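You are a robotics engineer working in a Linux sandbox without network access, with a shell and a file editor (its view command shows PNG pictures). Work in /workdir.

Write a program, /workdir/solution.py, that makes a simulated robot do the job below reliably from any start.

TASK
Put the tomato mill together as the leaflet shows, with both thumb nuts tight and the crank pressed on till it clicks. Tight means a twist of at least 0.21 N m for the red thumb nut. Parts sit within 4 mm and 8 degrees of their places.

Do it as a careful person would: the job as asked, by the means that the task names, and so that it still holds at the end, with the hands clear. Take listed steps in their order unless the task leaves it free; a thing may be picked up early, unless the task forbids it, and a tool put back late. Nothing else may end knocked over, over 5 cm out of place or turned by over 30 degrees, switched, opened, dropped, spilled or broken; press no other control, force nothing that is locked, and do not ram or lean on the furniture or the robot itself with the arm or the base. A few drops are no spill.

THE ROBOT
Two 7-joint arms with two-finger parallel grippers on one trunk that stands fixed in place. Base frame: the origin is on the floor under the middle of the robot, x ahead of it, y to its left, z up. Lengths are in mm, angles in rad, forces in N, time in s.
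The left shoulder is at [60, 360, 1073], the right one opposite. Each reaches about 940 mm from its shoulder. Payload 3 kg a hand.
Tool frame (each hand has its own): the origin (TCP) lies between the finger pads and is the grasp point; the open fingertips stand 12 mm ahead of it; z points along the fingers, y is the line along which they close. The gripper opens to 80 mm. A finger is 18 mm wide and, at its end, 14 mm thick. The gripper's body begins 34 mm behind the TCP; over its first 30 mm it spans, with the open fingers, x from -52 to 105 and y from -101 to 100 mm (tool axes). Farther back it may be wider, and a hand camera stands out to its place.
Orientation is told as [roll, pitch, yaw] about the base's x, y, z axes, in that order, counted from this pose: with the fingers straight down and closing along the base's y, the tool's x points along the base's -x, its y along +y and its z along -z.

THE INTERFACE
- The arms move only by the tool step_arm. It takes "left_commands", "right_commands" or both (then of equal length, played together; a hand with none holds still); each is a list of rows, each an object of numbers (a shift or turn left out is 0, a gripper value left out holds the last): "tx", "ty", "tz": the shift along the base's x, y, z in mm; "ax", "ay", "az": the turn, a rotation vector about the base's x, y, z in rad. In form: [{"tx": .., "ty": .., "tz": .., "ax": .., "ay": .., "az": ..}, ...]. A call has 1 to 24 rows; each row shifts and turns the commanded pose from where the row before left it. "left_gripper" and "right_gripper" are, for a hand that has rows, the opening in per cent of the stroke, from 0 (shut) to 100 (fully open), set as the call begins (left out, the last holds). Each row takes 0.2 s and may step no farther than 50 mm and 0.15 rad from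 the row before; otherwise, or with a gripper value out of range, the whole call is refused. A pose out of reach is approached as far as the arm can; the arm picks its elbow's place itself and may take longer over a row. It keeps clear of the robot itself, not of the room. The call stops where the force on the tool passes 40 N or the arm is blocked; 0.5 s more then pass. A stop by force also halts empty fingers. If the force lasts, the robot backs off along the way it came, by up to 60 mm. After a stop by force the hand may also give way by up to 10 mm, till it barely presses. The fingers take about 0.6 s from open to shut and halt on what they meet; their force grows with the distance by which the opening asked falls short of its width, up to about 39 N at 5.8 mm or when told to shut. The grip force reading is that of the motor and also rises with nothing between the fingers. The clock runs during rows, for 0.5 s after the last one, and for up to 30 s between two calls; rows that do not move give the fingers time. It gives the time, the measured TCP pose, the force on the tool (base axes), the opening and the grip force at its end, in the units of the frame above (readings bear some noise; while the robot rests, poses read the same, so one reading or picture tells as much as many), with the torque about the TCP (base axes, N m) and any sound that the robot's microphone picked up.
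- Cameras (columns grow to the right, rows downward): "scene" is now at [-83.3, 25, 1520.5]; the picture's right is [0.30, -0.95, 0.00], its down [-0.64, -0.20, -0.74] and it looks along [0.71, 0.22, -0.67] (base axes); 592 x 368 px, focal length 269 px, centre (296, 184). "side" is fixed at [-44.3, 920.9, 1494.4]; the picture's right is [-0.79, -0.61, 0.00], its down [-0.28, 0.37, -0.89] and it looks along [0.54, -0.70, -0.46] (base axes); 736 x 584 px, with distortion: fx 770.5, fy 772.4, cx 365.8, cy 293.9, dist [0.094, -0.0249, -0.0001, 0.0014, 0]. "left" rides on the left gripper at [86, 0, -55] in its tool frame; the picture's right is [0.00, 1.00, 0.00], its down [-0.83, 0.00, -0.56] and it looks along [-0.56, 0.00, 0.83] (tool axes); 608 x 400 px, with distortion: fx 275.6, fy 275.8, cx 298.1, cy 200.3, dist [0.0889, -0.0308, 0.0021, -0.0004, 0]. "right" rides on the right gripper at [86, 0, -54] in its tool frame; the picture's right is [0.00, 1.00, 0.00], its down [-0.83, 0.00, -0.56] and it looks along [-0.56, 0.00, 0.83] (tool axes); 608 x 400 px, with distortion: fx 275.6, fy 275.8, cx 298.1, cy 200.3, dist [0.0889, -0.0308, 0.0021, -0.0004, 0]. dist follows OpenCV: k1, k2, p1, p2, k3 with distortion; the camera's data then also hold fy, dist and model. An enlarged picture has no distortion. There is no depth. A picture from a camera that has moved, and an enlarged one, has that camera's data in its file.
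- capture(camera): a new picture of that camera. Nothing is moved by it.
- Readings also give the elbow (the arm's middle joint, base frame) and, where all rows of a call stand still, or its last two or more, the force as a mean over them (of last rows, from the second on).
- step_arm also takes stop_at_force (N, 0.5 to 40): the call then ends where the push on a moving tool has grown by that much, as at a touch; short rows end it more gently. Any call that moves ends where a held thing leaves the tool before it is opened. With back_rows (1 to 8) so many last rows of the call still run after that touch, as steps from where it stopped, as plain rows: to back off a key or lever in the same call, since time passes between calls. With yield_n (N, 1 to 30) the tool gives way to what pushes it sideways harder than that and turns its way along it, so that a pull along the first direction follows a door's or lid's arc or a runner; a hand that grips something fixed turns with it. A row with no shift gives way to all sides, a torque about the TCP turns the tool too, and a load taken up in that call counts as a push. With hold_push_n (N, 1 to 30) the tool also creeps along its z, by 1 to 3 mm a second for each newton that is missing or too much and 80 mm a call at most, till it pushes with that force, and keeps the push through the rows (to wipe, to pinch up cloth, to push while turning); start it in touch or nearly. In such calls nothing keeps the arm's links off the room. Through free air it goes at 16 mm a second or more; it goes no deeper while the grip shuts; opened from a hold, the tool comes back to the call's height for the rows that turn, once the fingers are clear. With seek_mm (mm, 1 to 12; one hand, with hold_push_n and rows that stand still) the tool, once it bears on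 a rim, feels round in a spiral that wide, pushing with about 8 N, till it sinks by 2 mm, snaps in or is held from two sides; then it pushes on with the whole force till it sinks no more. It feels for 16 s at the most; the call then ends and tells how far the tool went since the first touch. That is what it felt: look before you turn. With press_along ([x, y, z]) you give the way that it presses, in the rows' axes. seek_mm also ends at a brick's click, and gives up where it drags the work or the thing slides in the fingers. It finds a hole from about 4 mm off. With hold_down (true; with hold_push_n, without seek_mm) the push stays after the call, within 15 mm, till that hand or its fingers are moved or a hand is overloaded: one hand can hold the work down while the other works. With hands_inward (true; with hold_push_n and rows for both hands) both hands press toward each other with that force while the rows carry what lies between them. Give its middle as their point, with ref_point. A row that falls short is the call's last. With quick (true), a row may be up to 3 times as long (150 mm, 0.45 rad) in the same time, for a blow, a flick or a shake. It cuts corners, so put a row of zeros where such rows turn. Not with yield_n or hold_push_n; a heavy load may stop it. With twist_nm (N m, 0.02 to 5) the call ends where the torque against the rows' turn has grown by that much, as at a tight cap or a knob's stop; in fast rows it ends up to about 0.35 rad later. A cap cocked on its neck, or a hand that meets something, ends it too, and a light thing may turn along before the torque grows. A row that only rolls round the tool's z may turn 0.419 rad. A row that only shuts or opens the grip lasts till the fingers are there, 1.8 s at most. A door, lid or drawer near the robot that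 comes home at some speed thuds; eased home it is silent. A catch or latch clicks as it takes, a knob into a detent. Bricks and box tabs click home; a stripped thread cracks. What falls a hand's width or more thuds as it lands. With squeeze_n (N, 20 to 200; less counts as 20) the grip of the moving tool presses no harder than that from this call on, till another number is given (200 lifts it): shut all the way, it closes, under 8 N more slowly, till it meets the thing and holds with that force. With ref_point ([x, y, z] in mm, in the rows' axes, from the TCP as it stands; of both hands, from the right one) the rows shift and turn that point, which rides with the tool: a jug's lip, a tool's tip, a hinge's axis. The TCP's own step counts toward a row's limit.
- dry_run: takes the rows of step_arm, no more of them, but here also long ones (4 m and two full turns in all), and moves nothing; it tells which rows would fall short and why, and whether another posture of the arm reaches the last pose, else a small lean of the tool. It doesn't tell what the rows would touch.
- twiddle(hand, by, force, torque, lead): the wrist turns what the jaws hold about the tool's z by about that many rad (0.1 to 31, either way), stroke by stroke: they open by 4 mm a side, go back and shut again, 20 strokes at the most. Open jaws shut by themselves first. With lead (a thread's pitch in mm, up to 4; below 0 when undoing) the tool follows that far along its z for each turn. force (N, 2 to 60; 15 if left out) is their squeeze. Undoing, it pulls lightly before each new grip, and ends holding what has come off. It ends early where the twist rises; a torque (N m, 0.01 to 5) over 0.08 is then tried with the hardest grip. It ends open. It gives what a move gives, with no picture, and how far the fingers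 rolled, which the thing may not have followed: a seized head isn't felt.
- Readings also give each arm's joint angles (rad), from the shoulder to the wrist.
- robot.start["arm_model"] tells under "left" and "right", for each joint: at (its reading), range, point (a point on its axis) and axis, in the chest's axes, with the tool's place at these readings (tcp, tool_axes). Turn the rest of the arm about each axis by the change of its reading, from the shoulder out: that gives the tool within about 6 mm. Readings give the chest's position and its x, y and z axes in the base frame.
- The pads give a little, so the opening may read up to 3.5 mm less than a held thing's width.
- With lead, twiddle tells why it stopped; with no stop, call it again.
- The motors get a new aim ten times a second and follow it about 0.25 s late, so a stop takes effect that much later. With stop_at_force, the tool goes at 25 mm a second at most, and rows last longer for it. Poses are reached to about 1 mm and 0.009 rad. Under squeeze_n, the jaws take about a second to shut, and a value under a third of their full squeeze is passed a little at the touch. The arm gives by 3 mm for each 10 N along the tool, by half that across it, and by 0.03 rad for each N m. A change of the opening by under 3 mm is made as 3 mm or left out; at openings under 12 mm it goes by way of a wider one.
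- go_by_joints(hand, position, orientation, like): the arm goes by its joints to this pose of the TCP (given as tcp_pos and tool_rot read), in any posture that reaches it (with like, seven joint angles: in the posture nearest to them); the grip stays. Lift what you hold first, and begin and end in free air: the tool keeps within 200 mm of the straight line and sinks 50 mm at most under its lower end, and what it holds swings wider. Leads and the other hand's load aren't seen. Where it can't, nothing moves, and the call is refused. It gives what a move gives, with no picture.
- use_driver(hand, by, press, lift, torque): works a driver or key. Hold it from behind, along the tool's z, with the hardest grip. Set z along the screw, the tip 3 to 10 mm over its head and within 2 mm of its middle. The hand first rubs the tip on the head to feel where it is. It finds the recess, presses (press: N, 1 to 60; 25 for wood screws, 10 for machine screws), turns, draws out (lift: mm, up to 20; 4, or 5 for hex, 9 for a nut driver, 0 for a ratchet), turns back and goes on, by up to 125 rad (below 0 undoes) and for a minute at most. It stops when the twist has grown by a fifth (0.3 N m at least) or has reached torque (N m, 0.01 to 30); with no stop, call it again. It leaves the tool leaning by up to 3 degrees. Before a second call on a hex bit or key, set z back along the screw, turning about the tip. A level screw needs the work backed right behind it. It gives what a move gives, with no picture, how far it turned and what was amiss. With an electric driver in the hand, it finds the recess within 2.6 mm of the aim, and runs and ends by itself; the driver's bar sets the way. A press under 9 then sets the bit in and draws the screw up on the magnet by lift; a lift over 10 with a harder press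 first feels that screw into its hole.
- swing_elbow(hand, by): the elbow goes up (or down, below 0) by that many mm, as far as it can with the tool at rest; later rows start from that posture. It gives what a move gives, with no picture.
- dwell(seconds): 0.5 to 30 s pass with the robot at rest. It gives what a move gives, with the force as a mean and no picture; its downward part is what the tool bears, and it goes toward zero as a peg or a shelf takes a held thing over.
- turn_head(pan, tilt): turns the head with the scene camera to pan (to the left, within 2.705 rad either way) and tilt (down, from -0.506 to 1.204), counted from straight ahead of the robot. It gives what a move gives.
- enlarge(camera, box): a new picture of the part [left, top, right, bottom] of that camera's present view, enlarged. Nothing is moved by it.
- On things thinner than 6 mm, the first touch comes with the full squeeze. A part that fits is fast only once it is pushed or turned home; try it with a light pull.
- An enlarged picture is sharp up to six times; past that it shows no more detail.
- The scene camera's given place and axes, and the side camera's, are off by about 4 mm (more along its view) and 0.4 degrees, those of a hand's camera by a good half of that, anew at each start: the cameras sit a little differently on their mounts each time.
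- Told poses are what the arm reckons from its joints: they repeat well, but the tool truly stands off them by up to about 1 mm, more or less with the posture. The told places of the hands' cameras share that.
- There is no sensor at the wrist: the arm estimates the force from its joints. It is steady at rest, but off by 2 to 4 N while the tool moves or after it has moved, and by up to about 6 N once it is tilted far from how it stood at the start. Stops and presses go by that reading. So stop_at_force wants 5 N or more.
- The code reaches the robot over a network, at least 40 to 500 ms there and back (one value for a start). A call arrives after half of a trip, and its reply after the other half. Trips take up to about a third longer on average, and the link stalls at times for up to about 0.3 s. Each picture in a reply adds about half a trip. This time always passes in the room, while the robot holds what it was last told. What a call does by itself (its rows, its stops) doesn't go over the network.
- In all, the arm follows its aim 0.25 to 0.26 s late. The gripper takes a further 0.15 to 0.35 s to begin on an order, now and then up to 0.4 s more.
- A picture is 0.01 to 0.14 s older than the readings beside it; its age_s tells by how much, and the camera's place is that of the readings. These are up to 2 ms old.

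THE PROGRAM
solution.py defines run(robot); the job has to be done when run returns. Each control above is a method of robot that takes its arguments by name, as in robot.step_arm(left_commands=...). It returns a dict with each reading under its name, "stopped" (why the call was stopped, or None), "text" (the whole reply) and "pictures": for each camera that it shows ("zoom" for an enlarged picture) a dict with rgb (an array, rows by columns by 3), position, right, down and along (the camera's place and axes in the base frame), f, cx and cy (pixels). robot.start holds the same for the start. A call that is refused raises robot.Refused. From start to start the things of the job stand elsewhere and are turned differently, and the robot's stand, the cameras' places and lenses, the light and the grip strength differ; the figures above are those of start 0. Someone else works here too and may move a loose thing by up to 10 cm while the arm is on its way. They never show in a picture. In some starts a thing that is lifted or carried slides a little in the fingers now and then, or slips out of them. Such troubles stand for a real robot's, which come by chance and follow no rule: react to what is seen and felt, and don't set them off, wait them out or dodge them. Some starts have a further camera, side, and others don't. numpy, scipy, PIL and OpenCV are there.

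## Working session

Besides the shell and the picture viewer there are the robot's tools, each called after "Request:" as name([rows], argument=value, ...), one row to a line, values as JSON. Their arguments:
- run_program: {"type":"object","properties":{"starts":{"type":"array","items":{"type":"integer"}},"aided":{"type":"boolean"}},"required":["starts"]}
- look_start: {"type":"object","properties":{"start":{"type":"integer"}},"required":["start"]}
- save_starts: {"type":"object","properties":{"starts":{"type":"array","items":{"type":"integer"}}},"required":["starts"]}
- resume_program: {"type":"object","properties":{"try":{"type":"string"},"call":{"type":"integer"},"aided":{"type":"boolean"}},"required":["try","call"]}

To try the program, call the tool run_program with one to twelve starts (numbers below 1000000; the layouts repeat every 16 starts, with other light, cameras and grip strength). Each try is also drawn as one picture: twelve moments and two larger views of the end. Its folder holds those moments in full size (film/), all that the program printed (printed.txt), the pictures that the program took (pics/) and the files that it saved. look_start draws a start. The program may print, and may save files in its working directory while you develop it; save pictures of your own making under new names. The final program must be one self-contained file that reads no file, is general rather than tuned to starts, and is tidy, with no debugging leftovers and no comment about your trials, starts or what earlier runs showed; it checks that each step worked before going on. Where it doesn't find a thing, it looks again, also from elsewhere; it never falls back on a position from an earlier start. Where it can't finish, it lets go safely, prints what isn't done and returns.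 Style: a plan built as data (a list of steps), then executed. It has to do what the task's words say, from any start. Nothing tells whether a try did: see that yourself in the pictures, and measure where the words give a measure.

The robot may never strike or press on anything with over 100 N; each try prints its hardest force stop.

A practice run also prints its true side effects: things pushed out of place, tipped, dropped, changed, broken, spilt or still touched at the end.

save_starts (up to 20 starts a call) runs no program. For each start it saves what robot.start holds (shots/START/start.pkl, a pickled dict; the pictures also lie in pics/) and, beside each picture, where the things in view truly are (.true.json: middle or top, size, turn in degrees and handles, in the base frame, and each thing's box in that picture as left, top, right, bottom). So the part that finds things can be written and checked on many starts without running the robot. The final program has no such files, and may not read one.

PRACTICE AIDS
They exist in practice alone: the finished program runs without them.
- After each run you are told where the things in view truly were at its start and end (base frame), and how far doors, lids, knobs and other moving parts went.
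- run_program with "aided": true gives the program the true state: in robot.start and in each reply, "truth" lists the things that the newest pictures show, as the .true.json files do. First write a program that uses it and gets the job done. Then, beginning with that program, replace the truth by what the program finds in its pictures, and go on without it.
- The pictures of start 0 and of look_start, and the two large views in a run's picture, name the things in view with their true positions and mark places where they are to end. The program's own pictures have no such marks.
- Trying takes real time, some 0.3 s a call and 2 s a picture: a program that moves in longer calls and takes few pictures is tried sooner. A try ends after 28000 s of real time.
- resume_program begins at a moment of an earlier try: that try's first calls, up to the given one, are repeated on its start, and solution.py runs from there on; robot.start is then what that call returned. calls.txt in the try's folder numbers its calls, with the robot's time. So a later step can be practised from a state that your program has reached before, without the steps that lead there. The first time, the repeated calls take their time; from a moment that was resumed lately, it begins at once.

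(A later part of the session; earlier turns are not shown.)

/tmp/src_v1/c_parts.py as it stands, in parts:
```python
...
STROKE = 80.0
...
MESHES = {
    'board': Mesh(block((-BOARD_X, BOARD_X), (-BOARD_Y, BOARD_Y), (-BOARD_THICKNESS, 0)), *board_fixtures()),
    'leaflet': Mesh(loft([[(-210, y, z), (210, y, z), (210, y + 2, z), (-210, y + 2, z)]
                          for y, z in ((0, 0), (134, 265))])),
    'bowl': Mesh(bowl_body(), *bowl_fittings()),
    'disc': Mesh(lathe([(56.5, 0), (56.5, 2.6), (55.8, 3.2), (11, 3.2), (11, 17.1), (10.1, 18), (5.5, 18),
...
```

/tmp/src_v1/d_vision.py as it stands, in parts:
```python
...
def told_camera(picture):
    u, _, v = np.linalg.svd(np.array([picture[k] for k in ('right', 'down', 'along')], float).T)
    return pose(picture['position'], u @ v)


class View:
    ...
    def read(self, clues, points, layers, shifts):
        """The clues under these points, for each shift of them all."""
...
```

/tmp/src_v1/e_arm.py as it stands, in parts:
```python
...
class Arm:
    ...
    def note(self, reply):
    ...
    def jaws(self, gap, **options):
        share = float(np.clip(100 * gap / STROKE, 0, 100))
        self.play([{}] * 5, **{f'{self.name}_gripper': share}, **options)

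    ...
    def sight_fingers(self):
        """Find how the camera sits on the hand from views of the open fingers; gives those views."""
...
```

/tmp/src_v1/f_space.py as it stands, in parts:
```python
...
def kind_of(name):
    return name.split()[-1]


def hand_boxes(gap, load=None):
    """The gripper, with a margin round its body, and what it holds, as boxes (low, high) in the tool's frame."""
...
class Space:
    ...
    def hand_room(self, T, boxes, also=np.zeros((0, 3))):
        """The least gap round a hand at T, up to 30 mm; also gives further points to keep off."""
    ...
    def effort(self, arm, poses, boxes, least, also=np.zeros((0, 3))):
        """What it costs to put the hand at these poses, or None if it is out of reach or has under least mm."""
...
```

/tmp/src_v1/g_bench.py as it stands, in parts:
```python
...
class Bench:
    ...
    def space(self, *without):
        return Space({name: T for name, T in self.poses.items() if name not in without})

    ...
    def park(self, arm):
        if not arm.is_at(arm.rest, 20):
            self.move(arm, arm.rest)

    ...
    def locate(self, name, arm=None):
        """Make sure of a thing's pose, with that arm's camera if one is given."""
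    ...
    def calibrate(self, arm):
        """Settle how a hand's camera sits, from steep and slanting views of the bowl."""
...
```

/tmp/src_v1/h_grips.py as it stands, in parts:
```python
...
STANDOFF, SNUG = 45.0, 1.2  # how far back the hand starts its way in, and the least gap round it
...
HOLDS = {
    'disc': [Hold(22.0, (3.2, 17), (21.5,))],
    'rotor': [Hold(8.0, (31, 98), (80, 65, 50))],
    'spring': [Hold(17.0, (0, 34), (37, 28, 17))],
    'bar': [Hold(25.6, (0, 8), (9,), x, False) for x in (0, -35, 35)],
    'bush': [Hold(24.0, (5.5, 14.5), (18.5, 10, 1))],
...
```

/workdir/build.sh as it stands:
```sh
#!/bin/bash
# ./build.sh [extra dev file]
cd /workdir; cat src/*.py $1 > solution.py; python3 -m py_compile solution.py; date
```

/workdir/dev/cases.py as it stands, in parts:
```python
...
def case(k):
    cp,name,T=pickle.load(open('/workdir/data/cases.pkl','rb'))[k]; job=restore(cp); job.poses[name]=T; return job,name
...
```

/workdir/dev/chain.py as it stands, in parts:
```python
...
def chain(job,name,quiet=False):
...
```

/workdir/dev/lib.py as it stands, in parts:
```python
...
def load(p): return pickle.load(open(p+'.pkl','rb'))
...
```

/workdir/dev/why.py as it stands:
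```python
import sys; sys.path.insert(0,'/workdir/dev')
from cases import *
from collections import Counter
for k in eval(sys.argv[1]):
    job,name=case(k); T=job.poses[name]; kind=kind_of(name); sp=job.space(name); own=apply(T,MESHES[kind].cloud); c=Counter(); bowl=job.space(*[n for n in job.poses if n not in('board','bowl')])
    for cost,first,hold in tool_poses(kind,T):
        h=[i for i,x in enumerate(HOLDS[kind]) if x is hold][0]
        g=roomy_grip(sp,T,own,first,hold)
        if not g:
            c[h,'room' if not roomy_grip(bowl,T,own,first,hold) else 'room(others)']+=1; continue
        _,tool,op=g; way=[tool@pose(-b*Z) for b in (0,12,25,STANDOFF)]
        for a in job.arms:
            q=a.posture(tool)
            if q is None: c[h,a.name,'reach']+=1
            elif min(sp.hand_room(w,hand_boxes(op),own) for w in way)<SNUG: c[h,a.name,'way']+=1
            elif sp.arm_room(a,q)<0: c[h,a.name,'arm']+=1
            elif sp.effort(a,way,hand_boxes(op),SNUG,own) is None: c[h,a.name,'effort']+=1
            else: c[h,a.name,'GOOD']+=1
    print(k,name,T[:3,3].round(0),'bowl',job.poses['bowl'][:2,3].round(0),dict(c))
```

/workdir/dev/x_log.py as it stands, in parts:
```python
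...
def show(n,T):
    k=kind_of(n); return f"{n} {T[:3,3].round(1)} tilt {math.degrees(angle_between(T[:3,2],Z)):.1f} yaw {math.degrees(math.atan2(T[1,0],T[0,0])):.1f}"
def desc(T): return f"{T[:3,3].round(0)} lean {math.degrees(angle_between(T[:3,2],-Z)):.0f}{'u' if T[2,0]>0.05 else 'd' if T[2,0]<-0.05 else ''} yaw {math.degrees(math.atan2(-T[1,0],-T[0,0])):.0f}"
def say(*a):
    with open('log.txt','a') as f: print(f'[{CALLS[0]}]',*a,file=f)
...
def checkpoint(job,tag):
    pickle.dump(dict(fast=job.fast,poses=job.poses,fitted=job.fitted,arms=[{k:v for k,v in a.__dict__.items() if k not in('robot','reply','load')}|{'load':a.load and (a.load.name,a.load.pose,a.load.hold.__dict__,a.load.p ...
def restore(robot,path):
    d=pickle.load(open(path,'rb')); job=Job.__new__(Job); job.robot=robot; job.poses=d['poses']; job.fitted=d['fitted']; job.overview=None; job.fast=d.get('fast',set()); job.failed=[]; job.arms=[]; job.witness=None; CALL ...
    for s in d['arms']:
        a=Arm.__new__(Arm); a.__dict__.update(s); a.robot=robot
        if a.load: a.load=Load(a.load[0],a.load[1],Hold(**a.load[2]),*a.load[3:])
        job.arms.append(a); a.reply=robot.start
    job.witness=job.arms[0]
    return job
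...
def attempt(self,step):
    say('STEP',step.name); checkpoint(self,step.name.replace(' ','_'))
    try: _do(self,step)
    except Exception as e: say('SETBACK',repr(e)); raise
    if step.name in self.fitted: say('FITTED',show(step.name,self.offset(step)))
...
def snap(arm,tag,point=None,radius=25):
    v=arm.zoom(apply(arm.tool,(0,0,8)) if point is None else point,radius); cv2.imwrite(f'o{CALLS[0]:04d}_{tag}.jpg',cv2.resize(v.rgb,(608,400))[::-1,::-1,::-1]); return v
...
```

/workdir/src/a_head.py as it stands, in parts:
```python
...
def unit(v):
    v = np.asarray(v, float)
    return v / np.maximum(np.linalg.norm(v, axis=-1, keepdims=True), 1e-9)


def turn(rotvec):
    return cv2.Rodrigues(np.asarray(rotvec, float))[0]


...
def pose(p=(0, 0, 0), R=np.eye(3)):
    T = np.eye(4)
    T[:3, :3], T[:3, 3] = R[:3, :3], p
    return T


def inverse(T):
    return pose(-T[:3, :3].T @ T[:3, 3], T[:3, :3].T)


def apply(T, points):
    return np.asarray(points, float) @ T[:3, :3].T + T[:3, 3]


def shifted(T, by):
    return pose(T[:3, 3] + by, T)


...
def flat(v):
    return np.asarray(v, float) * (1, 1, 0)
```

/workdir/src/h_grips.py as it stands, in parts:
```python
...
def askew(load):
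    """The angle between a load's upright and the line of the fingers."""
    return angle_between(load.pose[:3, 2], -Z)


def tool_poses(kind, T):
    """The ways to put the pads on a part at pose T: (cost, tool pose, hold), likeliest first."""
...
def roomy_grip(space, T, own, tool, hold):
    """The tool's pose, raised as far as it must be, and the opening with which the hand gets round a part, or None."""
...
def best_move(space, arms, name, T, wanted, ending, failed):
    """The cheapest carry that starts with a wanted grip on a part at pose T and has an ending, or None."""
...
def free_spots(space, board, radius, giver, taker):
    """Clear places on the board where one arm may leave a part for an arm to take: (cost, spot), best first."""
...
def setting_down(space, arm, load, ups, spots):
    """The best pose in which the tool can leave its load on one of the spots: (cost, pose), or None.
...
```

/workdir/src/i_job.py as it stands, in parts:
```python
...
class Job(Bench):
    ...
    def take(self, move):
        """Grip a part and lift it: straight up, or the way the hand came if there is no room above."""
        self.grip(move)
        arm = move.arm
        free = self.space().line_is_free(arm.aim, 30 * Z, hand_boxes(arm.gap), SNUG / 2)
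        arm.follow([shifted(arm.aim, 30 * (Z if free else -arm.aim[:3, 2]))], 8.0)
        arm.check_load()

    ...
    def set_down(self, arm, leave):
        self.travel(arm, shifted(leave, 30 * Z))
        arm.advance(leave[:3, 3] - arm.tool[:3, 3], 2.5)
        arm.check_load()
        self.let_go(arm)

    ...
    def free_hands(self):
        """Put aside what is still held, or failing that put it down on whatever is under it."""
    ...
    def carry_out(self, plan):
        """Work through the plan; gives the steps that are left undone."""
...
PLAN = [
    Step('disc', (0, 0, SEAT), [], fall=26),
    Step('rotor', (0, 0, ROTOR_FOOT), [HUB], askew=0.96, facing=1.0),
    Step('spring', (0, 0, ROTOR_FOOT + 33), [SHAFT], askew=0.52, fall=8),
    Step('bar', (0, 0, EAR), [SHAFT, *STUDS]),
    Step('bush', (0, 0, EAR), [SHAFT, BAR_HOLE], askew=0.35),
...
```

```bash
cd /workdir && timeout 560 python3 -u dev/why.py "[194,44,153,18,133,24,97,32,73,75,154,119,204,118]"; python3 - <<'E'
import sys; sys.path.insert(0,'/workdir/dev')
from cases import *
for k in (194,44,97):
    job,name=case(k); print(k,job.poses['leaflet'][:3,3].round(0), apply(inverse(job.poses['leaflet']),job.poses[name][:3,3]).round(0))
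E
```

```text
194 bush [878. 170. 739.] bowl [730.  30.] {(0, 'left', 'reach'): 120, (0, 'right', 'reach'): 138, (0, 'room'): 1374, (0, 'left', 'way'): 18}
44 bush [884. 169. 739.] bowl [730.  30.] {(0, 'left', 'reach'): 228, (0, 'right', 'reach'): 241, (0, 'room'): 1271, (0, 'left', 'way'): 12, (0, 'left', 'arm'): 1}
153 disc [582.  84. 753.] bowl [588. -85.] {(0, 'room'): 504}
18 disc [508. 145. 754.] bowl [523.  18.] {(0, 'room'): 504}
133 disc [617.  26. 753.] bowl [720.   0.] {(0, 'room'): 504}
24 rotor [417. 149. 814.] bowl [530.  29.] {(0, 'room'): 942}
97 rotor [886.  34. 787.] bowl [729.  29.] {(0, 'left', 'reach'): 323, (0, 'right', 'reach'): 323, (0, 'room'): 246, (0, 'room(others)'): 181}
32 bar [ 515. -103.  753.] bowl [530.  30.] {(0, 'room'): 42, (1, 'room'): 42, (2, 'room'): 42}
73 bar [ 797. -100.  753.] bowl [721.  -3.] {(0, 'room'): 42, (1, 'room'): 41, (1, 'left', 'reach'): 1, (1, 'right', 'way'): 1, (2, 'room'): 42}
75 first nut [ 534. -114.  753.] bowl [523.  10.] {(0, 'room'): 1512}
154 first nut [503. -75. 753.] bowl [532.  28.] {(0, 'room'): 1512}
119 spring [576.  97. 754.] bowl [580. -20.] {(0, 'room'): 1512}
204 spring [517. 147. 762.] bowl [530.  30.] {(0, 'room'): 714, (1, 'room'): 42}
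118 bush [685.  79. 765.] bowl [629. -19.] {(0, 'room'): 714, (1, 'room'): 42}
194 [ 934. -276.  740.] [-448.  -41.    1.]
44 [ 934. -278.  739.] [-449.  -34.    1.]
97 [ 934. -276.  740.] [-311.  -38.   49.]
```

```bash
cd /workdir && cat > /tmp/x.py <<'E'
def relay(job,name,wanted,leans,tag):
    job.locate(name); kind=kind_of(name); space=job.space(name); T=job.poses[name]
    spots={arm: free_spots(space,job.poses['board'],MESHES[kind].radius,arm,arm) for arm in job.arms}
    def ending(arm,load):
        axis=load.pose[:3,2]
        ups=[load.up] if leans is None else [turn(unit(np.cross(axis,-Z))*l)@axis for l in leans]
        return setting_down(space,arm,load,ups,spots[arm])
    m=best_move(space,job.arms,name,T,wanted,ending,[])
    if m is None: say('NO MOVE',tag); return
    say('RELAY',tag,m.arm.name,desc(m.pick),'->',desc(m.leave),'opening',m.opening,show(name,m.leave@m.load.pose))
    try:
        job.take(m); say('  gap',m.arm.gap); snap(m.arm,tag,radius=45); job.set_down(m.arm,m.leave)
    except Setback as e:
        say('SETBACK',e); job.free_hands()
    job.locate(name); checkpoint(job,tag)
def _run(robot):
    r=robot.dwell(seconds=0.5); job=restore(robot,'/workdir/runs/035_start111/cp_177_disc.pkl')
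    for a in job.arms: a.note(r); a.aim=a.tool
    side=np.radians(range(0,16,5))+math.pi/2
    for k in (3,4,2): relay(job,'crank',lambda l: l.hold is HOLDS['crank'][k],None,f'crank{k}')
    for name in ('spring','first nut','bush'):
        kind=kind_of(name)
        relay(job,name,lambda l: 0.66<askew(l)<2.5 and l.hold is HOLDS[kind][0],side,'lay_'+kind)
        relay(job,name,lambda l: l.hold is HOLDS[kind][1],None,'end_'+kind)
E
cat dev/x_log.py /tmp/x.py > /tmp/y.py; ./build.sh /tmp/y.py
```

```text
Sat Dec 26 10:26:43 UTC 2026
```

Request:
resume_program(try="035_start111", call=177)

```text
start 111: the program ran to its end; ended at 547 s after 145 calls; force stops 0; side effects: none; picture: runs/042_start111/film.png
truly, at the start (base frame, mm): tomato mill bowl middle [580.0, 10.0, 829.0], turned 92.0 degrees; sieve disc middle [526.0, 323.0, 763.0], turned -96.0 degrees; mill rotor middle [743.0, 393.0, 800.0], turned 49.0 degrees; short spring middle [489.0, 433.0, 771.0], turned 30.0 degrees; cross bar middle [695.0, -270.0, 764.0], turned -90.0 degrees; bearing bush middle [390.0, 287.0, 747.0], turned -134.0 degrees; red thumb nut middle [575.0, -362.0, 762.0], turned -72.0 degrees; red thumb nut middle [577.0, -250.0, 762.0], turned -19.0 degrees; mill crank middle [505.0, -191.0, 767.0], turned 41.0 degrees; grey prep board middle [595.0, 30.0, 754.0], turned -90.0 degrees
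truly, at the end (base frame, mm): tomato mill bowl middle [580.0, 10.0, 829.0], turned 92.0 degrees; sieve disc middle [526.0, 323.0, 763.0], turned -96.0 degrees; mill rotor middle [743.0, 393.0, 800.0], turned 49.0 degrees; short spring middle [489.0, 433.0, 771.0], turned 30.0 degrees; cross bar middle [695.0, -270.0, 764.0], turned -90.0 degrees; bearing bush middle [498.0, 179.0, 766.0], turned -149.0 degrees; red thumb nut middle [575.0, -362.0, 762.0], turned -72.0 degrees; red thumb nut middle [577.0, -250.0, 762.0], turned -18.0 degrees; mill crank middle [590.0, 203.0, 767.0], turned 147.0 degrees; grey prep board middle [595.0, 30.0, 754.0], turned -90.0 degrees
end cpu 29 MB 150
```

```bash
cd /workdir && cut -c1-220 runs/042_start111/log.txt; ls runs/042_start111
```

```text
[184]   id 0.79 crank [ 466.6 -196.6  765.2] tilt 82.1 yaw 41.4
[184] RELAY crank3 right [ 473. -204.  772.] lean 8 yaw 42 -> [559. 224. 772.] lean 8 yaw -120 opening 28.0 crank [567.2 219.1 765.4] tilt 82.1 yaw -120.5
[188]    confirm 0.84 n1 d [ 0.01  0.24 -0.1 ] r [-0.01 -0.16 -0.14]
[192]   gap 19.8
[198]    release crank [209.5 -25.1  11.6] tilt 82.2 yaw 146.8 F [-0.9, -1.0, -0.7] gap 19.8
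[209]   id 0.80 crank [566.8 220.  764.5] tilt 81.7 yaw -120.1
[215]   id 0.79 crank [566.9 219.9 764.7] tilt 81.8 yaw -120.1
[215] NO MOVE crank4
[221]   id 0.79 crank [566.9 219.9 764.7] tilt 81.8 yaw -120.0
[221] RELAY crank2 left [553. 228. 776.] lean 15 yaw -27 -> [615. 180. 776.] lean 15 yaw -120 opening 37.8 crank [606.8 166.2 765. ] tilt 81.8 yaw 147.3
[225]    confirm 0.80 n1 d [ 0.03 -0.04 -0.05] r [ 0.11  0.15 -0.08]
[233]   gap 20.9
[239]    release crank [156.4 -61.4  11.9] tilt 81.5 yaw 55.2 F [-1.5, 0.9, -1.1] gap 20.9
[248]   id 0.82 crank [605.  167.4 764.8] tilt 81.8 yaw 146.8
[256]   id 0.80 spring [489.6 433.  753.8] tilt 0.0 yaw 1.9
[256] NO MOVE lay_spring
[262]   id 0.79 spring [489.4 433.  753.7] tilt 0.0 yaw 2.5
[262] NO MOVE end_spring
[272]   id 0.84 nut [ 574.8 -362.3  753.9] tilt 0.0 yaw 157.2
[272] NO MOVE lay_nut
[278]   id 0.85 nut [ 574.9 -362.4  754.1] tilt 0.0 yaw 156.3
[278] NO MOVE end_nut
[287]   id 0.79 bush [390.2 287.5 755.3] tilt 179.8 yaw 179.7
[287] RELAY lay_bush left [390. 288. 756.] lean 45u yaw -75 -> [492. 185. 774.] lean 30d yaw -60 opening 40.0 bush [492.9 183.7 773.8] tilt 105.0 yaw -154.1
[291]    confirm 0.78 n1 d [-0.23 -0.48  0.37] r [0.52 0.02 0.04]
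[299]   gap 22.7
[305]    release bush [175.9  50.1  19.9] tilt 105.3 yaw 113.4 F [0.7, -2.5, 0.9] gap 22.7
[315]   id 0.82 bush [494.7 185.3 766.3] tilt 90.2 yaw -160.5
[321]   id 0.82 bush [494.5 185.  766.2] tilt 90.2 yaw -155.5
[321] NO MOVE end_bush
all.txt
calls.txt
cp_209_crank3.pkl
cp_248_crank2.pkl
cp_315_lay_bush.pkl
dw.txt
film
film.png
log.txt
o0188_0_confirm.jpg
o0194_crank3.jpg
o0225_1_confirm.jpg
o0235_crank2.jpg
o0291_2_confirm.jpg
o0301_lay_bush.jpg
pics
printed.txt
solution.py
```

```bash
cd /workdir && cat > /tmp/m.py <<'E'
import sys; sys.path.insert(0,'/workdir/dev')
from cases import *
for cp,name,h in (('cp_315_lay_bush','bush',1),('cp_209_crank3','crank',4)):
    job=restore(f'/workdir/runs/042_start111/{cp}.pkl'); T=job.poses[name]; kind=name; sp=job.space(name); own=apply(T,MESHES[kind].cloud)
    for cost,first,hold in tool_poses(kind,T):
        if hold is HOLDS[kind][h]:
            g=roomy_grip(sp,T,own,first,hold)
            print(desc(first),[round(sp.hand_room(shifted(first,r*Z),hand_boxes(hold.width+8),own),1) for r in (0,2,4,9)],g and [sp.effort(a,[g[1]@pose(-b*Z) for b in (0,12,25,45)],hand_boxes(g[2]),SNUG,own) for a in job.arms])
E
timeout 300 python3 -u /tmp/m.py | awk 'NR%3==0'
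```

```text
[498. 179. 766.] lean 4d yaw 31 [-0.3, 0.0, 0.0, 0.0] None
[498. 179. 766.] lean 6u yaw 31 [-0.6, 0.0, 0.0, 0.0] None
[498. 179. 766.] lean 11u yaw 31 [-1.2, 0.0, 0.0, 0.0] None
[498. 179. 766.] lean 14d yaw 31 [-1.5, 0.0, 0.0, 0.0] None
[498. 179. 766.] lean 19u yaw -149 [-2.0, -0.0, 0.0, 0.0] None
[498. 179. 766.] lean 21u yaw 31 [-2.2, -0.2, 0.0, 0.0] None
[498. 179. 766.] lean 26d yaw -149 [-2.5, -0.5, 0.0, 0.0] None
[498. 179. 766.] lean 29d yaw 31 [-2.6, -0.6, 0.0, 0.0] None
[498. 179. 766.] lean 34d yaw 31 [-2.7, -0.7, 0.0, 0.0] None
[498. 179. 766.] lean 36u yaw 31 [-2.7, -0.7, 0.0, 0.7] None
[498. 179. 766.] lean 41d yaw -149 [-28.8, -26.8, -24.8, -19.8] None
[498. 179. 766.] lean 44u yaw -150 [-2.6, -0.6, 0.0, 0.0] None
[498. 179. 766.] lean 49u yaw -150 [-6.0, -4.0, -2.0, 0.0] None
[498. 179. 766.] lean 51d yaw -149 [-47.7, -45.7, -43.7, -38.7] None
[516. 177. 765.] lean 9 yaw -119 [-6.8, -4.8, -2.8, 0.0] None
[516. 177. 765.] lean 11d yaw 59 [-7.4, -5.4, -3.4, 0.0] None
[516. 177. 765.] lean 15u yaw -122 [-8.0, -6.0, -4.0, 0.0] None
[516. 177. 765.] lean 15u yaw 62 [-8.0, -6.0, -4.0, 0.0] None
[516. 177. 765.] lean 20d yaw -117 [-8.5, -6.5, -4.5, 0.0] None
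[516. 177. 765.] lean 24d yaw 57 [-8.8, -6.8, -4.8, 0.0] None
[516. 177. 765.] lean 28u yaw -124 [-9.1, -7.1, -5.1, -0.1] None
[516. 177. 765.] lean 29u yaw 65 [-9.1, -7.1, -5.1, -0.1] None
[516. 177. 765.] lean 34d yaw -114 [-15.8, -13.8, -11.8, -6.8] None
[516. 177. 765.] lean 38d yaw 54 [-24.5, -22.5, -20.5, -15.5] None
[516. 177. 765.] lean 43u yaw -127 [-9.2, -7.2, -5.2, -0.2] None
[516. 177. 765.] lean 43u yaw 68 [-9.2, -7.2, -5.2, -0.2] None
[516. 177. 765.] lean 48d yaw -111 [-45.1, -43.1, -41.1, -36.1] None
```

```bash
cd /workdir && python3 - <<'E'
s=open('/tmp/x.py').read()
s=s.replace("    def ending(arm,load):","    spots={a:[s for s in v if np.linalg.norm(flat(s[1]-job.poses['bowl'][:3,3]))>255] for a,v in spots.items()}\n    def ending(arm,load):")
s=s.replace("for k in (3,4,2):","for k in (4,):")
s=s.replace("HOLDS[kind][0],side,","HOLDS[kind][0],side if kind=='bush' else np.radians((85,80,75,70)),")
open('/tmp/x.py','w').write(s)
E
cat dev/x_log.py /tmp/x.py > /tmp/y.py; ./build.sh /tmp/y.py
```

```text
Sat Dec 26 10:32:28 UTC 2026
```

Request:
resume_program(try="035_start111", call=177)

```text
start 111: the program ran to its end; ended at 642 s after 199 calls; force stops 0; side effects: none; picture: runs/043_start111/film.png
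truly, at the start (base frame, mm): tomato mill bowl middle [580.0, 10.0, 829.0], turned 92.0 degrees; sieve disc middle [526.0, 323.0, 763.0], turned -96.0 degrees; mill rotor middle [743.0, 393.0, 800.0], turned 49.0 degrees; short spring middle [489.0, 433.0, 771.0], turned 30.0 degrees; cross bar middle [695.0, -270.0, 764.0], turned -90.0 degrees; bearing bush middle [390.0, 287.0, 747.0], turned -134.0 degrees; red thumb nut middle [575.0, -362.0, 762.0], turned -72.0 degrees; red thumb nut middle [577.0, -250.0, 762.0], turned -19.0 degrees; mill crank middle [505.0, -191.0, 767.0], turned 41.0 degrees; grey prep board middle [595.0, 30.0, 754.0], turned -90.0 degrees
truly, at the end (base frame, mm): tomato mill bowl middle [580.0, 10.0, 829.0], turned 92.0 degrees; sieve disc middle [526.0, 323.0, 763.0], turned -96.0 degrees; mill rotor middle [743.0, 393.0, 800.0], turned 49.0 degrees; short spring middle [621.0, 352.0, 762.0], turned 30.0 degrees; cross bar middle [695.0, -270.0, 764.0], turned -90.0 degrees; bearing bush middle [498.0, 418.0, 766.0], turned 0.0 degrees; red thumb nut middle [500.0, -334.0, 768.0], turned -90.0 degrees; red thumb nut middle [577.0, -250.0, 762.0], turned -19.0 degrees; mill crank middle [505.0, -191.0, 767.0], turned 41.0 degrees; grey prep board middle [595.0, 30.0, 754.0], turned -90.0 degrees; checked napkin middle [798.0, 702.0, 761.0], its own corners [[906.0, 760.0, 741.0], [846.0, 623.0, 741.0], [824.0, 663.0, 769.0], [663.0, 810.0, 741.0]], 27% lying open
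end cpu 28 MB 149
```

```bash
cd /workdir && cut -c1-220 runs/043_start111/log.txt; ls runs/043_start111 | tr '\n' ' '
```

```text
[184]   id 0.80 crank [ 466.6 -196.6  765.1] tilt 82.1 yaw 41.4
[184] NO MOVE crank4
[193]   id 0.81 spring [489.3 433.1 754.6] tilt 0.0 yaw 1.8
[193] RELAY lay_spring left [489. 433. 792.] lean 40d yaw -105 -> [622. 333. 770.] lean 40u yaw -90 opening 33.0 spring [621.5 369.2 764. ] tilt 80.0 yaw 3.0
[197]    confirm 0.66 n1 d [-0.1   0.15 -0.25] r [-0.03  0.14 -0.16]
[205]   gap 15.8
[211]    release spring [357.2 -86.1  11. ] tilt 80.1 yaw -89.5 F [1.8, 4.0, 0.1] gap 15.8
[220]   id 0.57 spring [624.4 338.5 759.7] tilt 88.2 yaw 20.8
[226]   id 0.58 spring [624.5 338.2 759.4] tilt 88.4 yaw 10.3
[226] RELAY end_spring left [624. 355. 769.] lean 2 yaw 0 -> [622. 352. 772.] lean 2 yaw 30 opening 50.0 spring [630.  337.7 762.8] tilt 88.4 yaw 40.1
[230]    confirm 0.52 n1 d [-0.55 -0.22  0.19] r [ 0.16 -0.01  0.19]
[234]   gap 33.8
[238]    release spring [325.4 -93.2   9. ] tilt 88.3 yaw -51.7 F [0.8, 0.1, 1.9] gap 33.8
[247]   id 0.58 spring [630.1 337.6 762.1] tilt 90.6 yaw 27.4
[256]   id 0.84 nut [ 574.9 -362.2  753.9] tilt 0.0 yaw 155.9
[256] RELAY lay_nut right [ 575. -362.  771.] lean 40u yaw 105 -> [ 508. -335.  774.] lean 30d yaw 180 opening 45.6 first nut [ 491.6 -335.5  767.7] tilt 70.0 yaw -105.6
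[260]    confirm 0.93 n1 d [ 0.01  0.12 -0.09] r [-0.16 -0.21  0.09]
[268]   gap 29.2
[274]    release first nut [-341.4   73.1   12.4] tilt 69.9 yaw 162.5 F [-0.5, -0.8, -0.6] gap 29.2
[283]   id 0.78 nut [ 497.7 -330.1  769.1] tilt 89.6 yaw -90.4
[289]   id 0.81 nut [ 497.5 -330.   769.4] tilt 90.2 yaw -96.4
[289] RELAY end_nut right [ 506. -330.  769.] lean 0 yaw 86 -> [ 500. -335.  768.] lean 0 yaw 90 opening 33.0 first nut [ 491.1 -335.5  768.5] tilt 90.2 yaw -92.9
[293]    confirm 0.83 n1 d [ 0.12 -1.06  0.13] r [-0.11 -0.38 -0.19]
[301]   gap 16.9
[305]    * step_arm ['stop_at_force'] right [500.0, -334.9, 769.3] F [-1.4, -0.5, 0.1] M [0.09, -0.27, 0.04] gap 16.9 {'stopped': 'the force on the tool changed by as much as was asked; the commanded pose now lies on the
[305]    release first nut [-340.9   73.2   14.4] tilt 89.9 yaw 178.6 F [-1.4, -0.5, 0.1] gap 16.9
[314]   id 0.81 nut [ 491.4 -333.9  769.4] tilt 90.0 yaw -90.6
[323]   id 0.77 bush [390.3 287.2 755.1] tilt 179.7 yaw -178.6
[323] RELAY lay_bush left [390. 287. 756.] lean 45u yaw 75 -> [501. 425. 774.] lean 30d yaw -120 opening 40.0 bush [500.1 423.7 774. ] tilt 105.0 yaw -25.6
[327]    confirm 0.87 n1 d [-0.17  0.85  0.38] r [ 0.1  -0.    0.05]
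[333]   gap 23.0
[339]    release bush [416.1  33.2  20.6] tilt 105.4 yaw -117.9 F [1.3, -0.1, 1.1] gap 23.0
[348]   id 0.79 bush [503.  423.6 766.5] tilt 90.0 yaw 150.3
[354]   id 0.81 bush [503.2 423.7 766.3] tilt 90.0 yaw 150.1
[354] RELAY end_bush left [499. 417. 770.] lean 7u yaw -30 -> [496. 417. 770.] lean 7u yaw -0 opening 31.0 bush [496.4 424.9 766.3] tilt 90.0 yaw -180.0
[358]    confirm 0.93 n1 d [ 0.08 -0.14  0.45] r [-0.15 -0.16  0.18]
[362]   gap 14.8
[366]    release bush [418.6  36.7  13.2] tilt 90.3 yaw 85.8 F [0.5, 1.8, -0.3] gap 14.8
[375]   id 0.82 bush [498.7 425.3 766.5] tilt 90.0 yaw -179.8
all.txt calls.txt cp_220_lay_spring.pkl cp_247_end_spring.pkl cp_283_lay_nut.pkl cp_314_end_nut.pkl cp_348_lay_bush.pkl cp_375_end_bush.pkl dw.txt film film.png log.txt o0197_0_confirm.jpg o0207_lay_spring.jpg o0230_1_confirm.jpg o0236_end_spring.jpg o0260_2_confirm.jpg o0270_lay_nut.jpg o0293_3_confirm.jpg o0303_end_nut.jpg o0327_4_confirm.jpg o0335_lay_bush.jpg o0358_5_confirm.jpg o0364_end_bush.jpg pics printed.txt solution.py 
```

```bash
cd /workdir && cat > /tmp/m.py <<'E'
import sys; sys.path.insert(0,'/workdir/dev')
from cases import *
import lib
del lib.HOLDS['crank'][4]
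for k in (0,105,107,113,132,139,156,166,170,176,178,236,4,45,68):
    job,name=case(k); out=chain(job,name); print(k,len(out),out[0][:110],'|',out[-1][:70])
job=restore('/workdir/runs/035_start111/cp_859_crank.pkl'); job.poses['crank']=pickle.load(open('/tmp/crank335.pkl','rb'))
job.poses['crank'][2,3]=765
print('\n'.join(chain(job,'crank')))
E
(timeout 500 python3 -u /tmp/m.py > /tmp/k.txt 2>&1 & timeout 560 python3 -u dev/regress.py 0 > /tmp/r0.txt 2>&1; wait); cat /tmp/k.txt; tail -15 /tmp/r0.txt | cut -c1-200; cat dev/regress.py
```

```text
0 3 right c6.5 ask 90 [ 407. -113.  784.] lean 18u yaw 11 -> relay t100 [ 461. -284.  784.] lean 18u yaw 91 5.7s | right c0.8 ask 0 [ 451. -255.  768.] lean 0 yaw 48 -> FIT [528.  28. 9
105 3 right c8.5 ask 90 [ 460. -116.  774.] lean 13d yaw 49 -> relay t82 [ 434. -313.  775.] lean 13d yaw 121 5.1s | right c0.7 ask 0 [ 429. -247.  768.] lean 0 yaw 90 -> FIT [530.  33. 9
107 3 right c7.6 ask 90 [ 583. -151.  784.] lean 33d yaw 85 -> relay t100 [ 459. -243.  785.] lean 33d yaw 153 7.7s | right c0.5 ask 0 [ 501. -245.  768.] lean 0 yaw 48 -> FIT [580. -20. 9
113 1 no hand can get at the crank | no hand can get at the crank
132 2 right c10.0 ask 50 [ 494. -242.  788.] lean 52u yaw 144 -> relay t15 [ 437. -306.  784.] lean 35d yaw 180 1.3s | right c0.6 ask 0 [ 430. -307.  768.] lean 0 yaw -63 -> FIT [518. -32. 
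139 3 right c6.3 ask 85 [ 462. -203.  769.] lean 3u yaw -46 -> relay t82 [ 511. -280.  770.] lean 3u yaw 60 5.1s | right c2.7 ask 0 [ 452. -285.  768.] lean 0 yaw 30 -> FIT [580. -20. 9
156 3 right c8.1 ask 90 [ 539. -149.  784.] lean 28d yaw 66 -> relay t100 [ 448. -252.  785.] lean 28d yaw 153 9.0s | right c0.5 ask 0 [ 490. -254.  768.] lean 0 yaw 48 -> FIT [561. -29. 9
166 3 right c7.4 ask 90 [ 656. -177.  783.] lean 13d yaw 45 -> relay t100 [ 607. -320.  784.] lean 13d yaw 121 7.8s | right c0.6 ask 0 [ 550. -305.  768.] lean 0 yaw -168 -> FIT [693. -16.
170 1 no hand can get at the crank | no hand can get at the crank
176 3 right c7.8 ask 90 [ 639. -154.  775.] lean 13d yaw 134 -> relay t82 [ 515. -273.  776.] lean 13d yaw 149 5.0s | right c2.6 ask 0 [ 453. -284.  768.] lean 0 yaw 30 -> FIT [579. -20. 9
178 3 right c8.6 ask 90 [ 490. -154.  774.] lean 13d yaw 77 -> relay t82 [ 423. -302.  775.] lean 13d yaw 121 5.2s | right c0.5 ask 0 [ 418. -235.  768.] lean 0 yaw 90 -> FIT [522.  10. 9
236 2 right c9.6 ask 50 [ 434. -191.  788.] lean 52u yaw 136 -> relay t15 [ 451. -307.  784.] lean 35d yaw 180 1.3s | right c0.7 ask 0 [ 444. -308.  768.] lean 0 yaw -63 -> FIT [530.  33. 
4 1 no hand can get at the crank | no hand can get at the crank
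45 1 no hand can get at the crank | no hand can get at the crank
68 3 right c7.8 ask 90 [ 526. -202.  775.] lean 13d yaw 60 -> relay t82 [ 514. -274.  775.] lean 13d yaw 149 5.6s | right c2.5 ask 0 [ 451. -286.  768.] lean 0 yaw 30 -> FIT [577. -18. 9
right c7.1 ask 80 [ 531. -220.  777.] lean 15 yaw -17 -> relay t81 [ 555. -301.  776.] lean 15 yaw 30 7.0s
right c4.4 ask 35 [ 506. -258.  771.] lean 46u yaw -147 -> relay t0 [ 548. -252.  788.] lean 35d yaw 150 2.2s
right c0.3 ask 0 [ 516. -306.  768.] lean 0 yaw 61 -> FIT [548.   5. 919.] lean 0 yaw 92 0.4s
035_start111 crank [('right c3.9 ask 35', 'relay'), ('right c2.3 ask 0', 'FIT')] 
     right c4.2 ask 35 [ 536. -180.  771.] lean 47u yaw -48 -> relay t0 [ 519. -305.  788.] lean 35d yaw 150 1.6s
     right c2.2 ask 0 [ 549. -250.  768.] lean 0 yaw 58 -> FIT [548.   5. 919.] lean 0 yaw -28 0.5s
040_start209 crank [('right c7.2 ask 65', 'relay'), ('right c0.5 ask 0', 'FIT')] 
     right c7.4 ask 65 [ 484. -352.  769.] lean 20d yaw -12 -> relay t15 [ 582. -330.  791.] lean 50u yaw 0 1.4s
     right c0.4 ask 0 [ 584. -267.  768.] lean 0 yaw 88 -> FIT [678. -19. 918.] lean 0 yaw 89 0.6s
040_start211 crank [('right c4.9 ask 40', 'relay'), ('right c0.5 ask 0', 'FIT')] 
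     right c4.8 ask 40 [ 533. -318.  776.] lean 43u yaw 20 -> relay t5 [ 436. -308.  790.] lean 35d yaw 180 1.5s
     right c0.6 ask 0 [ 430. -245.  768.] lean 0 yaw 88 -> FIT [528.  34. 919.] lean 0 yaw 87 0.6s
040_start213 crank [('right c6.9 ask 65', 'relay'), ('right c0.3 ask 0', 'FIT')] 
     right c6.9 ask 65 [ 645. -346.  771.] lean 18d yaw 127 -> relay t15 [ 623. -361.  792.] lean 50u yaw 30 1.1s
     right c0.4 ask 0 [ 593. -306.  770.] lean 0 yaw 118 -> FIT [575. -78. 917.] lean 5d yaw -3 0.6s
040_start218 crank [('right c4.3 ask 35', 'relay'), ('right c0.3 ask 0', 'FIT')] 
     right c4.3 ask 35 [ 506. -311.  772.] lean 48u yaw -46 -> relay t0 [ 458. -308.  789.] lean 35d yaw 150 1.5s
     right c0.3 ask 0 [ 487. -252.  768.] lean 0 yaw 58 -> FIT [561. -26. 919.] lean 0 yaw 92 0.4s
import sys; sys.path.insert(0,'/workdir/dev')
from chain import *
import re
runs=sorted(glob.glob('/workdir/runs/033_*')+glob.glob('/workdir/runs/035_*')+glob.glob('/workdir/runs/040_*')+glob.glob('/workdir/runs/030_start23'))[int(sys.argv[1])::2]
for r in runs:
    log=open(r+'/log.txt').read()
    for st in PLAN:
        cps=sorted((int(f.split('/')[-1].split('_')[1]),f) for f in glob.glob(r+'/cp_*_'+st.name.replace(' ','_')+'.pkl'))
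        if not cps: continue
        job=restore(cps[0][1])
        if st.name not in job.poses: continue
        old=re.findall(r'MOVE '+st.name+r' (\w+ c[\d.]+ ask \d+) .*?-> (FIT|relay)',log)
        old=old[:[b for a,b in old].index('FIT')+1] if any(b=='FIT' for a,b in old) else old
        out=chain(job,st.name)
        if len(out)>len(old) or len(out)>1 or 'FIT' not in out[-1]: print(r[-12:],st.name,old,'\n     '+'\n     '.join(out))
```

```bash
cd /workdir && python3 - <<'E'
s=open('/tmp/x.py').read()
s=s[:s.index("    for k in (4,):")]+"    for k in (3,4): relay(job,'crank',lambda l: l.hold is HOLDS['crank'][k],None,f'crank{k}')\n"
open('/tmp/x.py','w').write(s)
E
cat dev/x_log.py /tmp/x.py > /tmp/y.py; ./build.sh /tmp/y.py; grep -B1 -A2 -v "^     " /tmp/r0.txt | grep -v "^     " | cut -c1-150 | head -40; grep -c "no hand" /tmp/r0.txt
```

```text
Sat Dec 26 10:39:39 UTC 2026
/030_start23 second nut [('right c1.7 ask 10', 'relay'), ('right c2.0 ask 15', 'relay'), ('right c2.2 ask 15', 'relay'), ('right c2.6 ask 20', 'relay'
/030_start23 crank [('right c4.3 ask 35', 'relay'), ('right c0.6 ask 0', 'FIT')] 
/033_start25 crank [('right c3.8 ask 35', 'relay'), ('right c0.5 ask 0', 'FIT')] 
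/033_start28 crank [('right c4.2 ask 35', 'relay'), ('right c0.7 ask 0', 'FIT')] 
/033_start30 crank [('right c4.3 ask 35', 'relay'), ('right c0.0 ask 0', 'FIT')] 
/033_start43 crank [('right c4.6 ask 40', 'relay'), ('right c0.7 ask 0', 'FIT')] 
035_start101 crank [('right c6.5 ask 65', 'relay'), ('right c0.3 ask 0', 'FIT')] 
035_start103 first nut [('right c1.8 ask 10', 'relay'), ('right c0.6 ask 0', 'FIT')] 
035_start103 crank [('right c4.5 ask 35', 'relay'), ('right c0.5 ask 0', 'FIT')] 
035_start108 crank [('right c4.2 ask 35', 'relay'), ('right c0.7 ask 0', 'FIT')] 
035_start111 bush [('left c10.0 ask 155', 'relay'), ('left c3.6 ask 70', 'relay'), ('left c3.5 ask 65', 'relay'), ('left c4.0 ask 65', 'relay'), ('lef
035_start111 crank [('right c3.9 ask 35', 'relay'), ('right c2.3 ask 0', 'FIT')] 
040_start209 crank [('right c7.2 ask 65', 'relay'), ('right c0.5 ask 0', 'FIT')] 
040_start211 crank [('right c4.9 ask 40', 'relay'), ('right c0.5 ask 0', 'FIT')] 
040_start213 crank [('right c6.9 ask 65', 'relay'), ('right c0.3 ask 0', 'FIT')] 
040_start218 crank [('right c4.3 ask 35', 'relay'), ('right c0.3 ask 0', 'FIT')] 
0
```

Request:
resume_program(try="035_start111", call=177)

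```text
start 111: the program ran to its end; ended at 308 s after 14 calls; force stops 0; side effects: none; picture: runs/044_start111/film.png
truly, at the start (base frame, mm): tomato mill bowl middle [580.0, 10.0, 829.0], turned 92.0 degrees; sieve disc middle [526.0, 323.0, 763.0], turned -96.0 degrees; mill rotor middle [743.0, 393.0, 800.0], turned 49.0 degrees; short spring middle [489.0, 433.0, 771.0], turned 30.0 degrees; cross bar middle [695.0, -270.0, 764.0], turned -90.0 degrees; bearing bush middle [390.0, 287.0, 747.0], turned -134.0 degrees; red thumb nut middle [575.0, -362.0, 762.0], turned -72.0 degrees; red thumb nut middle [577.0, -250.0, 762.0], turned -19.0 degrees; mill crank middle [505.0, -191.0, 767.0], turned 41.0 degrees; grey prep board middle [595.0, 30.0, 754.0], turned -90.0 degrees
truly, at the end (base frame, mm): tomato mill bowl middle [580.0, 10.0, 829.0], turned 92.0 degrees; sieve disc middle [526.0, 323.0, 763.0], turned -96.0 degrees; mill rotor middle [743.0, 393.0, 800.0], turned 49.0 degrees; short spring middle [489.0, 433.0, 771.0], turned 30.0 degrees; cross bar middle [695.0, -270.0, 764.0], turned -90.0 degrees; bearing bush middle [390.0, 287.0, 747.0], turned -134.0 degrees; red thumb nut middle [575.0, -362.0, 762.0], turned -72.0 degrees; red thumb nut middle [577.0, -250.0, 762.0], turned -19.0 degrees; mill crank middle [505.0, -191.0, 767.0], turned 41.0 degrees; grey prep board middle [595.0, 30.0, 754.0], turned -90.0 degrees
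end cpu 5 MB 144
```

```bash
cd /workdir && cut -c1-220 runs/044_start111/log.txt; ls runs/044_start111 | tr '\n' ' '
```

```text
[184]   id 0.80 crank [ 466.5 -196.7  765.1] tilt 82.1 yaw 41.4
[184] NO MOVE crank3
[190]   id 0.79 crank [ 466.3 -196.8  765.5] tilt 82.2 yaw 41.3
[190] NO MOVE crank4
all.txt calls.txt dw.txt film film.png log.txt pics printed.txt solution.py 
```

```bash
cd /workdir && python3 - <<'E'
s=open('/tmp/x.py').read()
s=s[:s.index("def _run(robot):")]
s=s.replace(">255",">215")
s+='''def _run(robot):
    r=robot.dwell(seconds=0.5); job=restore(robot,'/workdir/runs/035_start111/cp_859_crank.pkl')
    st=robot._r.start
    for a in job.arms: a.note(r); a.aim=a.tool
    for a in job.arms:
        a.jaws(STROKE)
        a.lens=dict(f=a.lens['f'],cx=a.lens['cx'],cy=a.lens['cy'])
        pic=robot.capture(camera=a.name)['pictures'][a.name]; a.lens=pic; a.mount=inverse(a.tool)@told_camera(pic)
    for a in job.arms: job.park(a); a.sight_fingers()
    del job.poses['crank']; job.locate('bowl')
    for a in job.arms: job.calibrate(a)
    job.attempt(PLAN[7])
    relay(job,'crank',lambda l: l.hold is HOLDS['crank'][4],None,'crank4')
    print('undone',[s.name for s in job.carry_out(PLAN[7:])])
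    for a in job.arms: job.park(a)
'''
open('/tmp/x.py','w').write(s)
E
cat dev/x_log.py /tmp/x.py > /tmp/y.py; ./build.sh /tmp/y.py
```

```text
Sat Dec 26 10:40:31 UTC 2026
```

Request:
resume_program(try="041_start335", call=917)

```text
start 335: the program ran to its end; ended at 2311 s after 431 calls; force stops 0; side effects: none; picture: runs/045_start335/film.png
truly, at the start (base frame, mm): tomato mill bowl middle [580.0, 10.0, 829.0], turned 92.0 degrees; sieve disc middle [526.0, 323.0, 763.0], turned -96.0 degrees; mill rotor middle [743.0, 393.0, 800.0], turned 49.0 degrees; short spring middle [489.0, 433.0, 771.0], turned 30.0 degrees; cross bar middle [695.0, -270.0, 764.0], turned -90.0 degrees; bearing bush middle [390.0, 287.0, 747.0], turned -134.0 degrees; red thumb nut middle [575.0, -362.0, 762.0], turned -72.0 degrees; red thumb nut middle [577.0, -250.0, 762.0], turned -19.0 degrees; mill crank middle [505.0, -191.0, 767.0], turned 41.0 degrees; grey prep board middle [595.0, 30.0, 754.0], turned -90.0 degrees
truly, at the end (base frame, mm): tomato mill bowl middle [578.0, 9.0, 829.0], turned 90.0 degrees; sieve disc middle [549.0, 10.0, 825.0], turned -7.0 degrees; mill rotor middle [547.0, 9.0, 872.0], turned 88.0 degrees; short spring middle [548.0, 7.0, 872.0], turned -41.0 degrees; cross bar middle [548.0, 9.0, 891.0], turned 90.0 degrees; bearing bush middle [547.0, 8.0, 897.0], turned 68.0 degrees; red thumb nut middle [549.0, -101.0, 902.0], turned 168.0 degrees; red thumb nut middle [548.0, 119.0, 902.0], turned 85.0 degrees; mill crank middle [537.0, -25.0, 927.0], turned -106.0 degrees; window handle middle [56.0, -629.0, 1427.0], turned to 0.0 degrees (shut 0.0, open 90.0)
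truly, parts that move: window handle turns from 0 (shut) to 90 (open) degrees: 0 at the start, 0 to 0 on the way, 0 at the end
crank: the crank has slipped out
crank: the crank has slipped out
undone []
end cpu 95 MB 243
```

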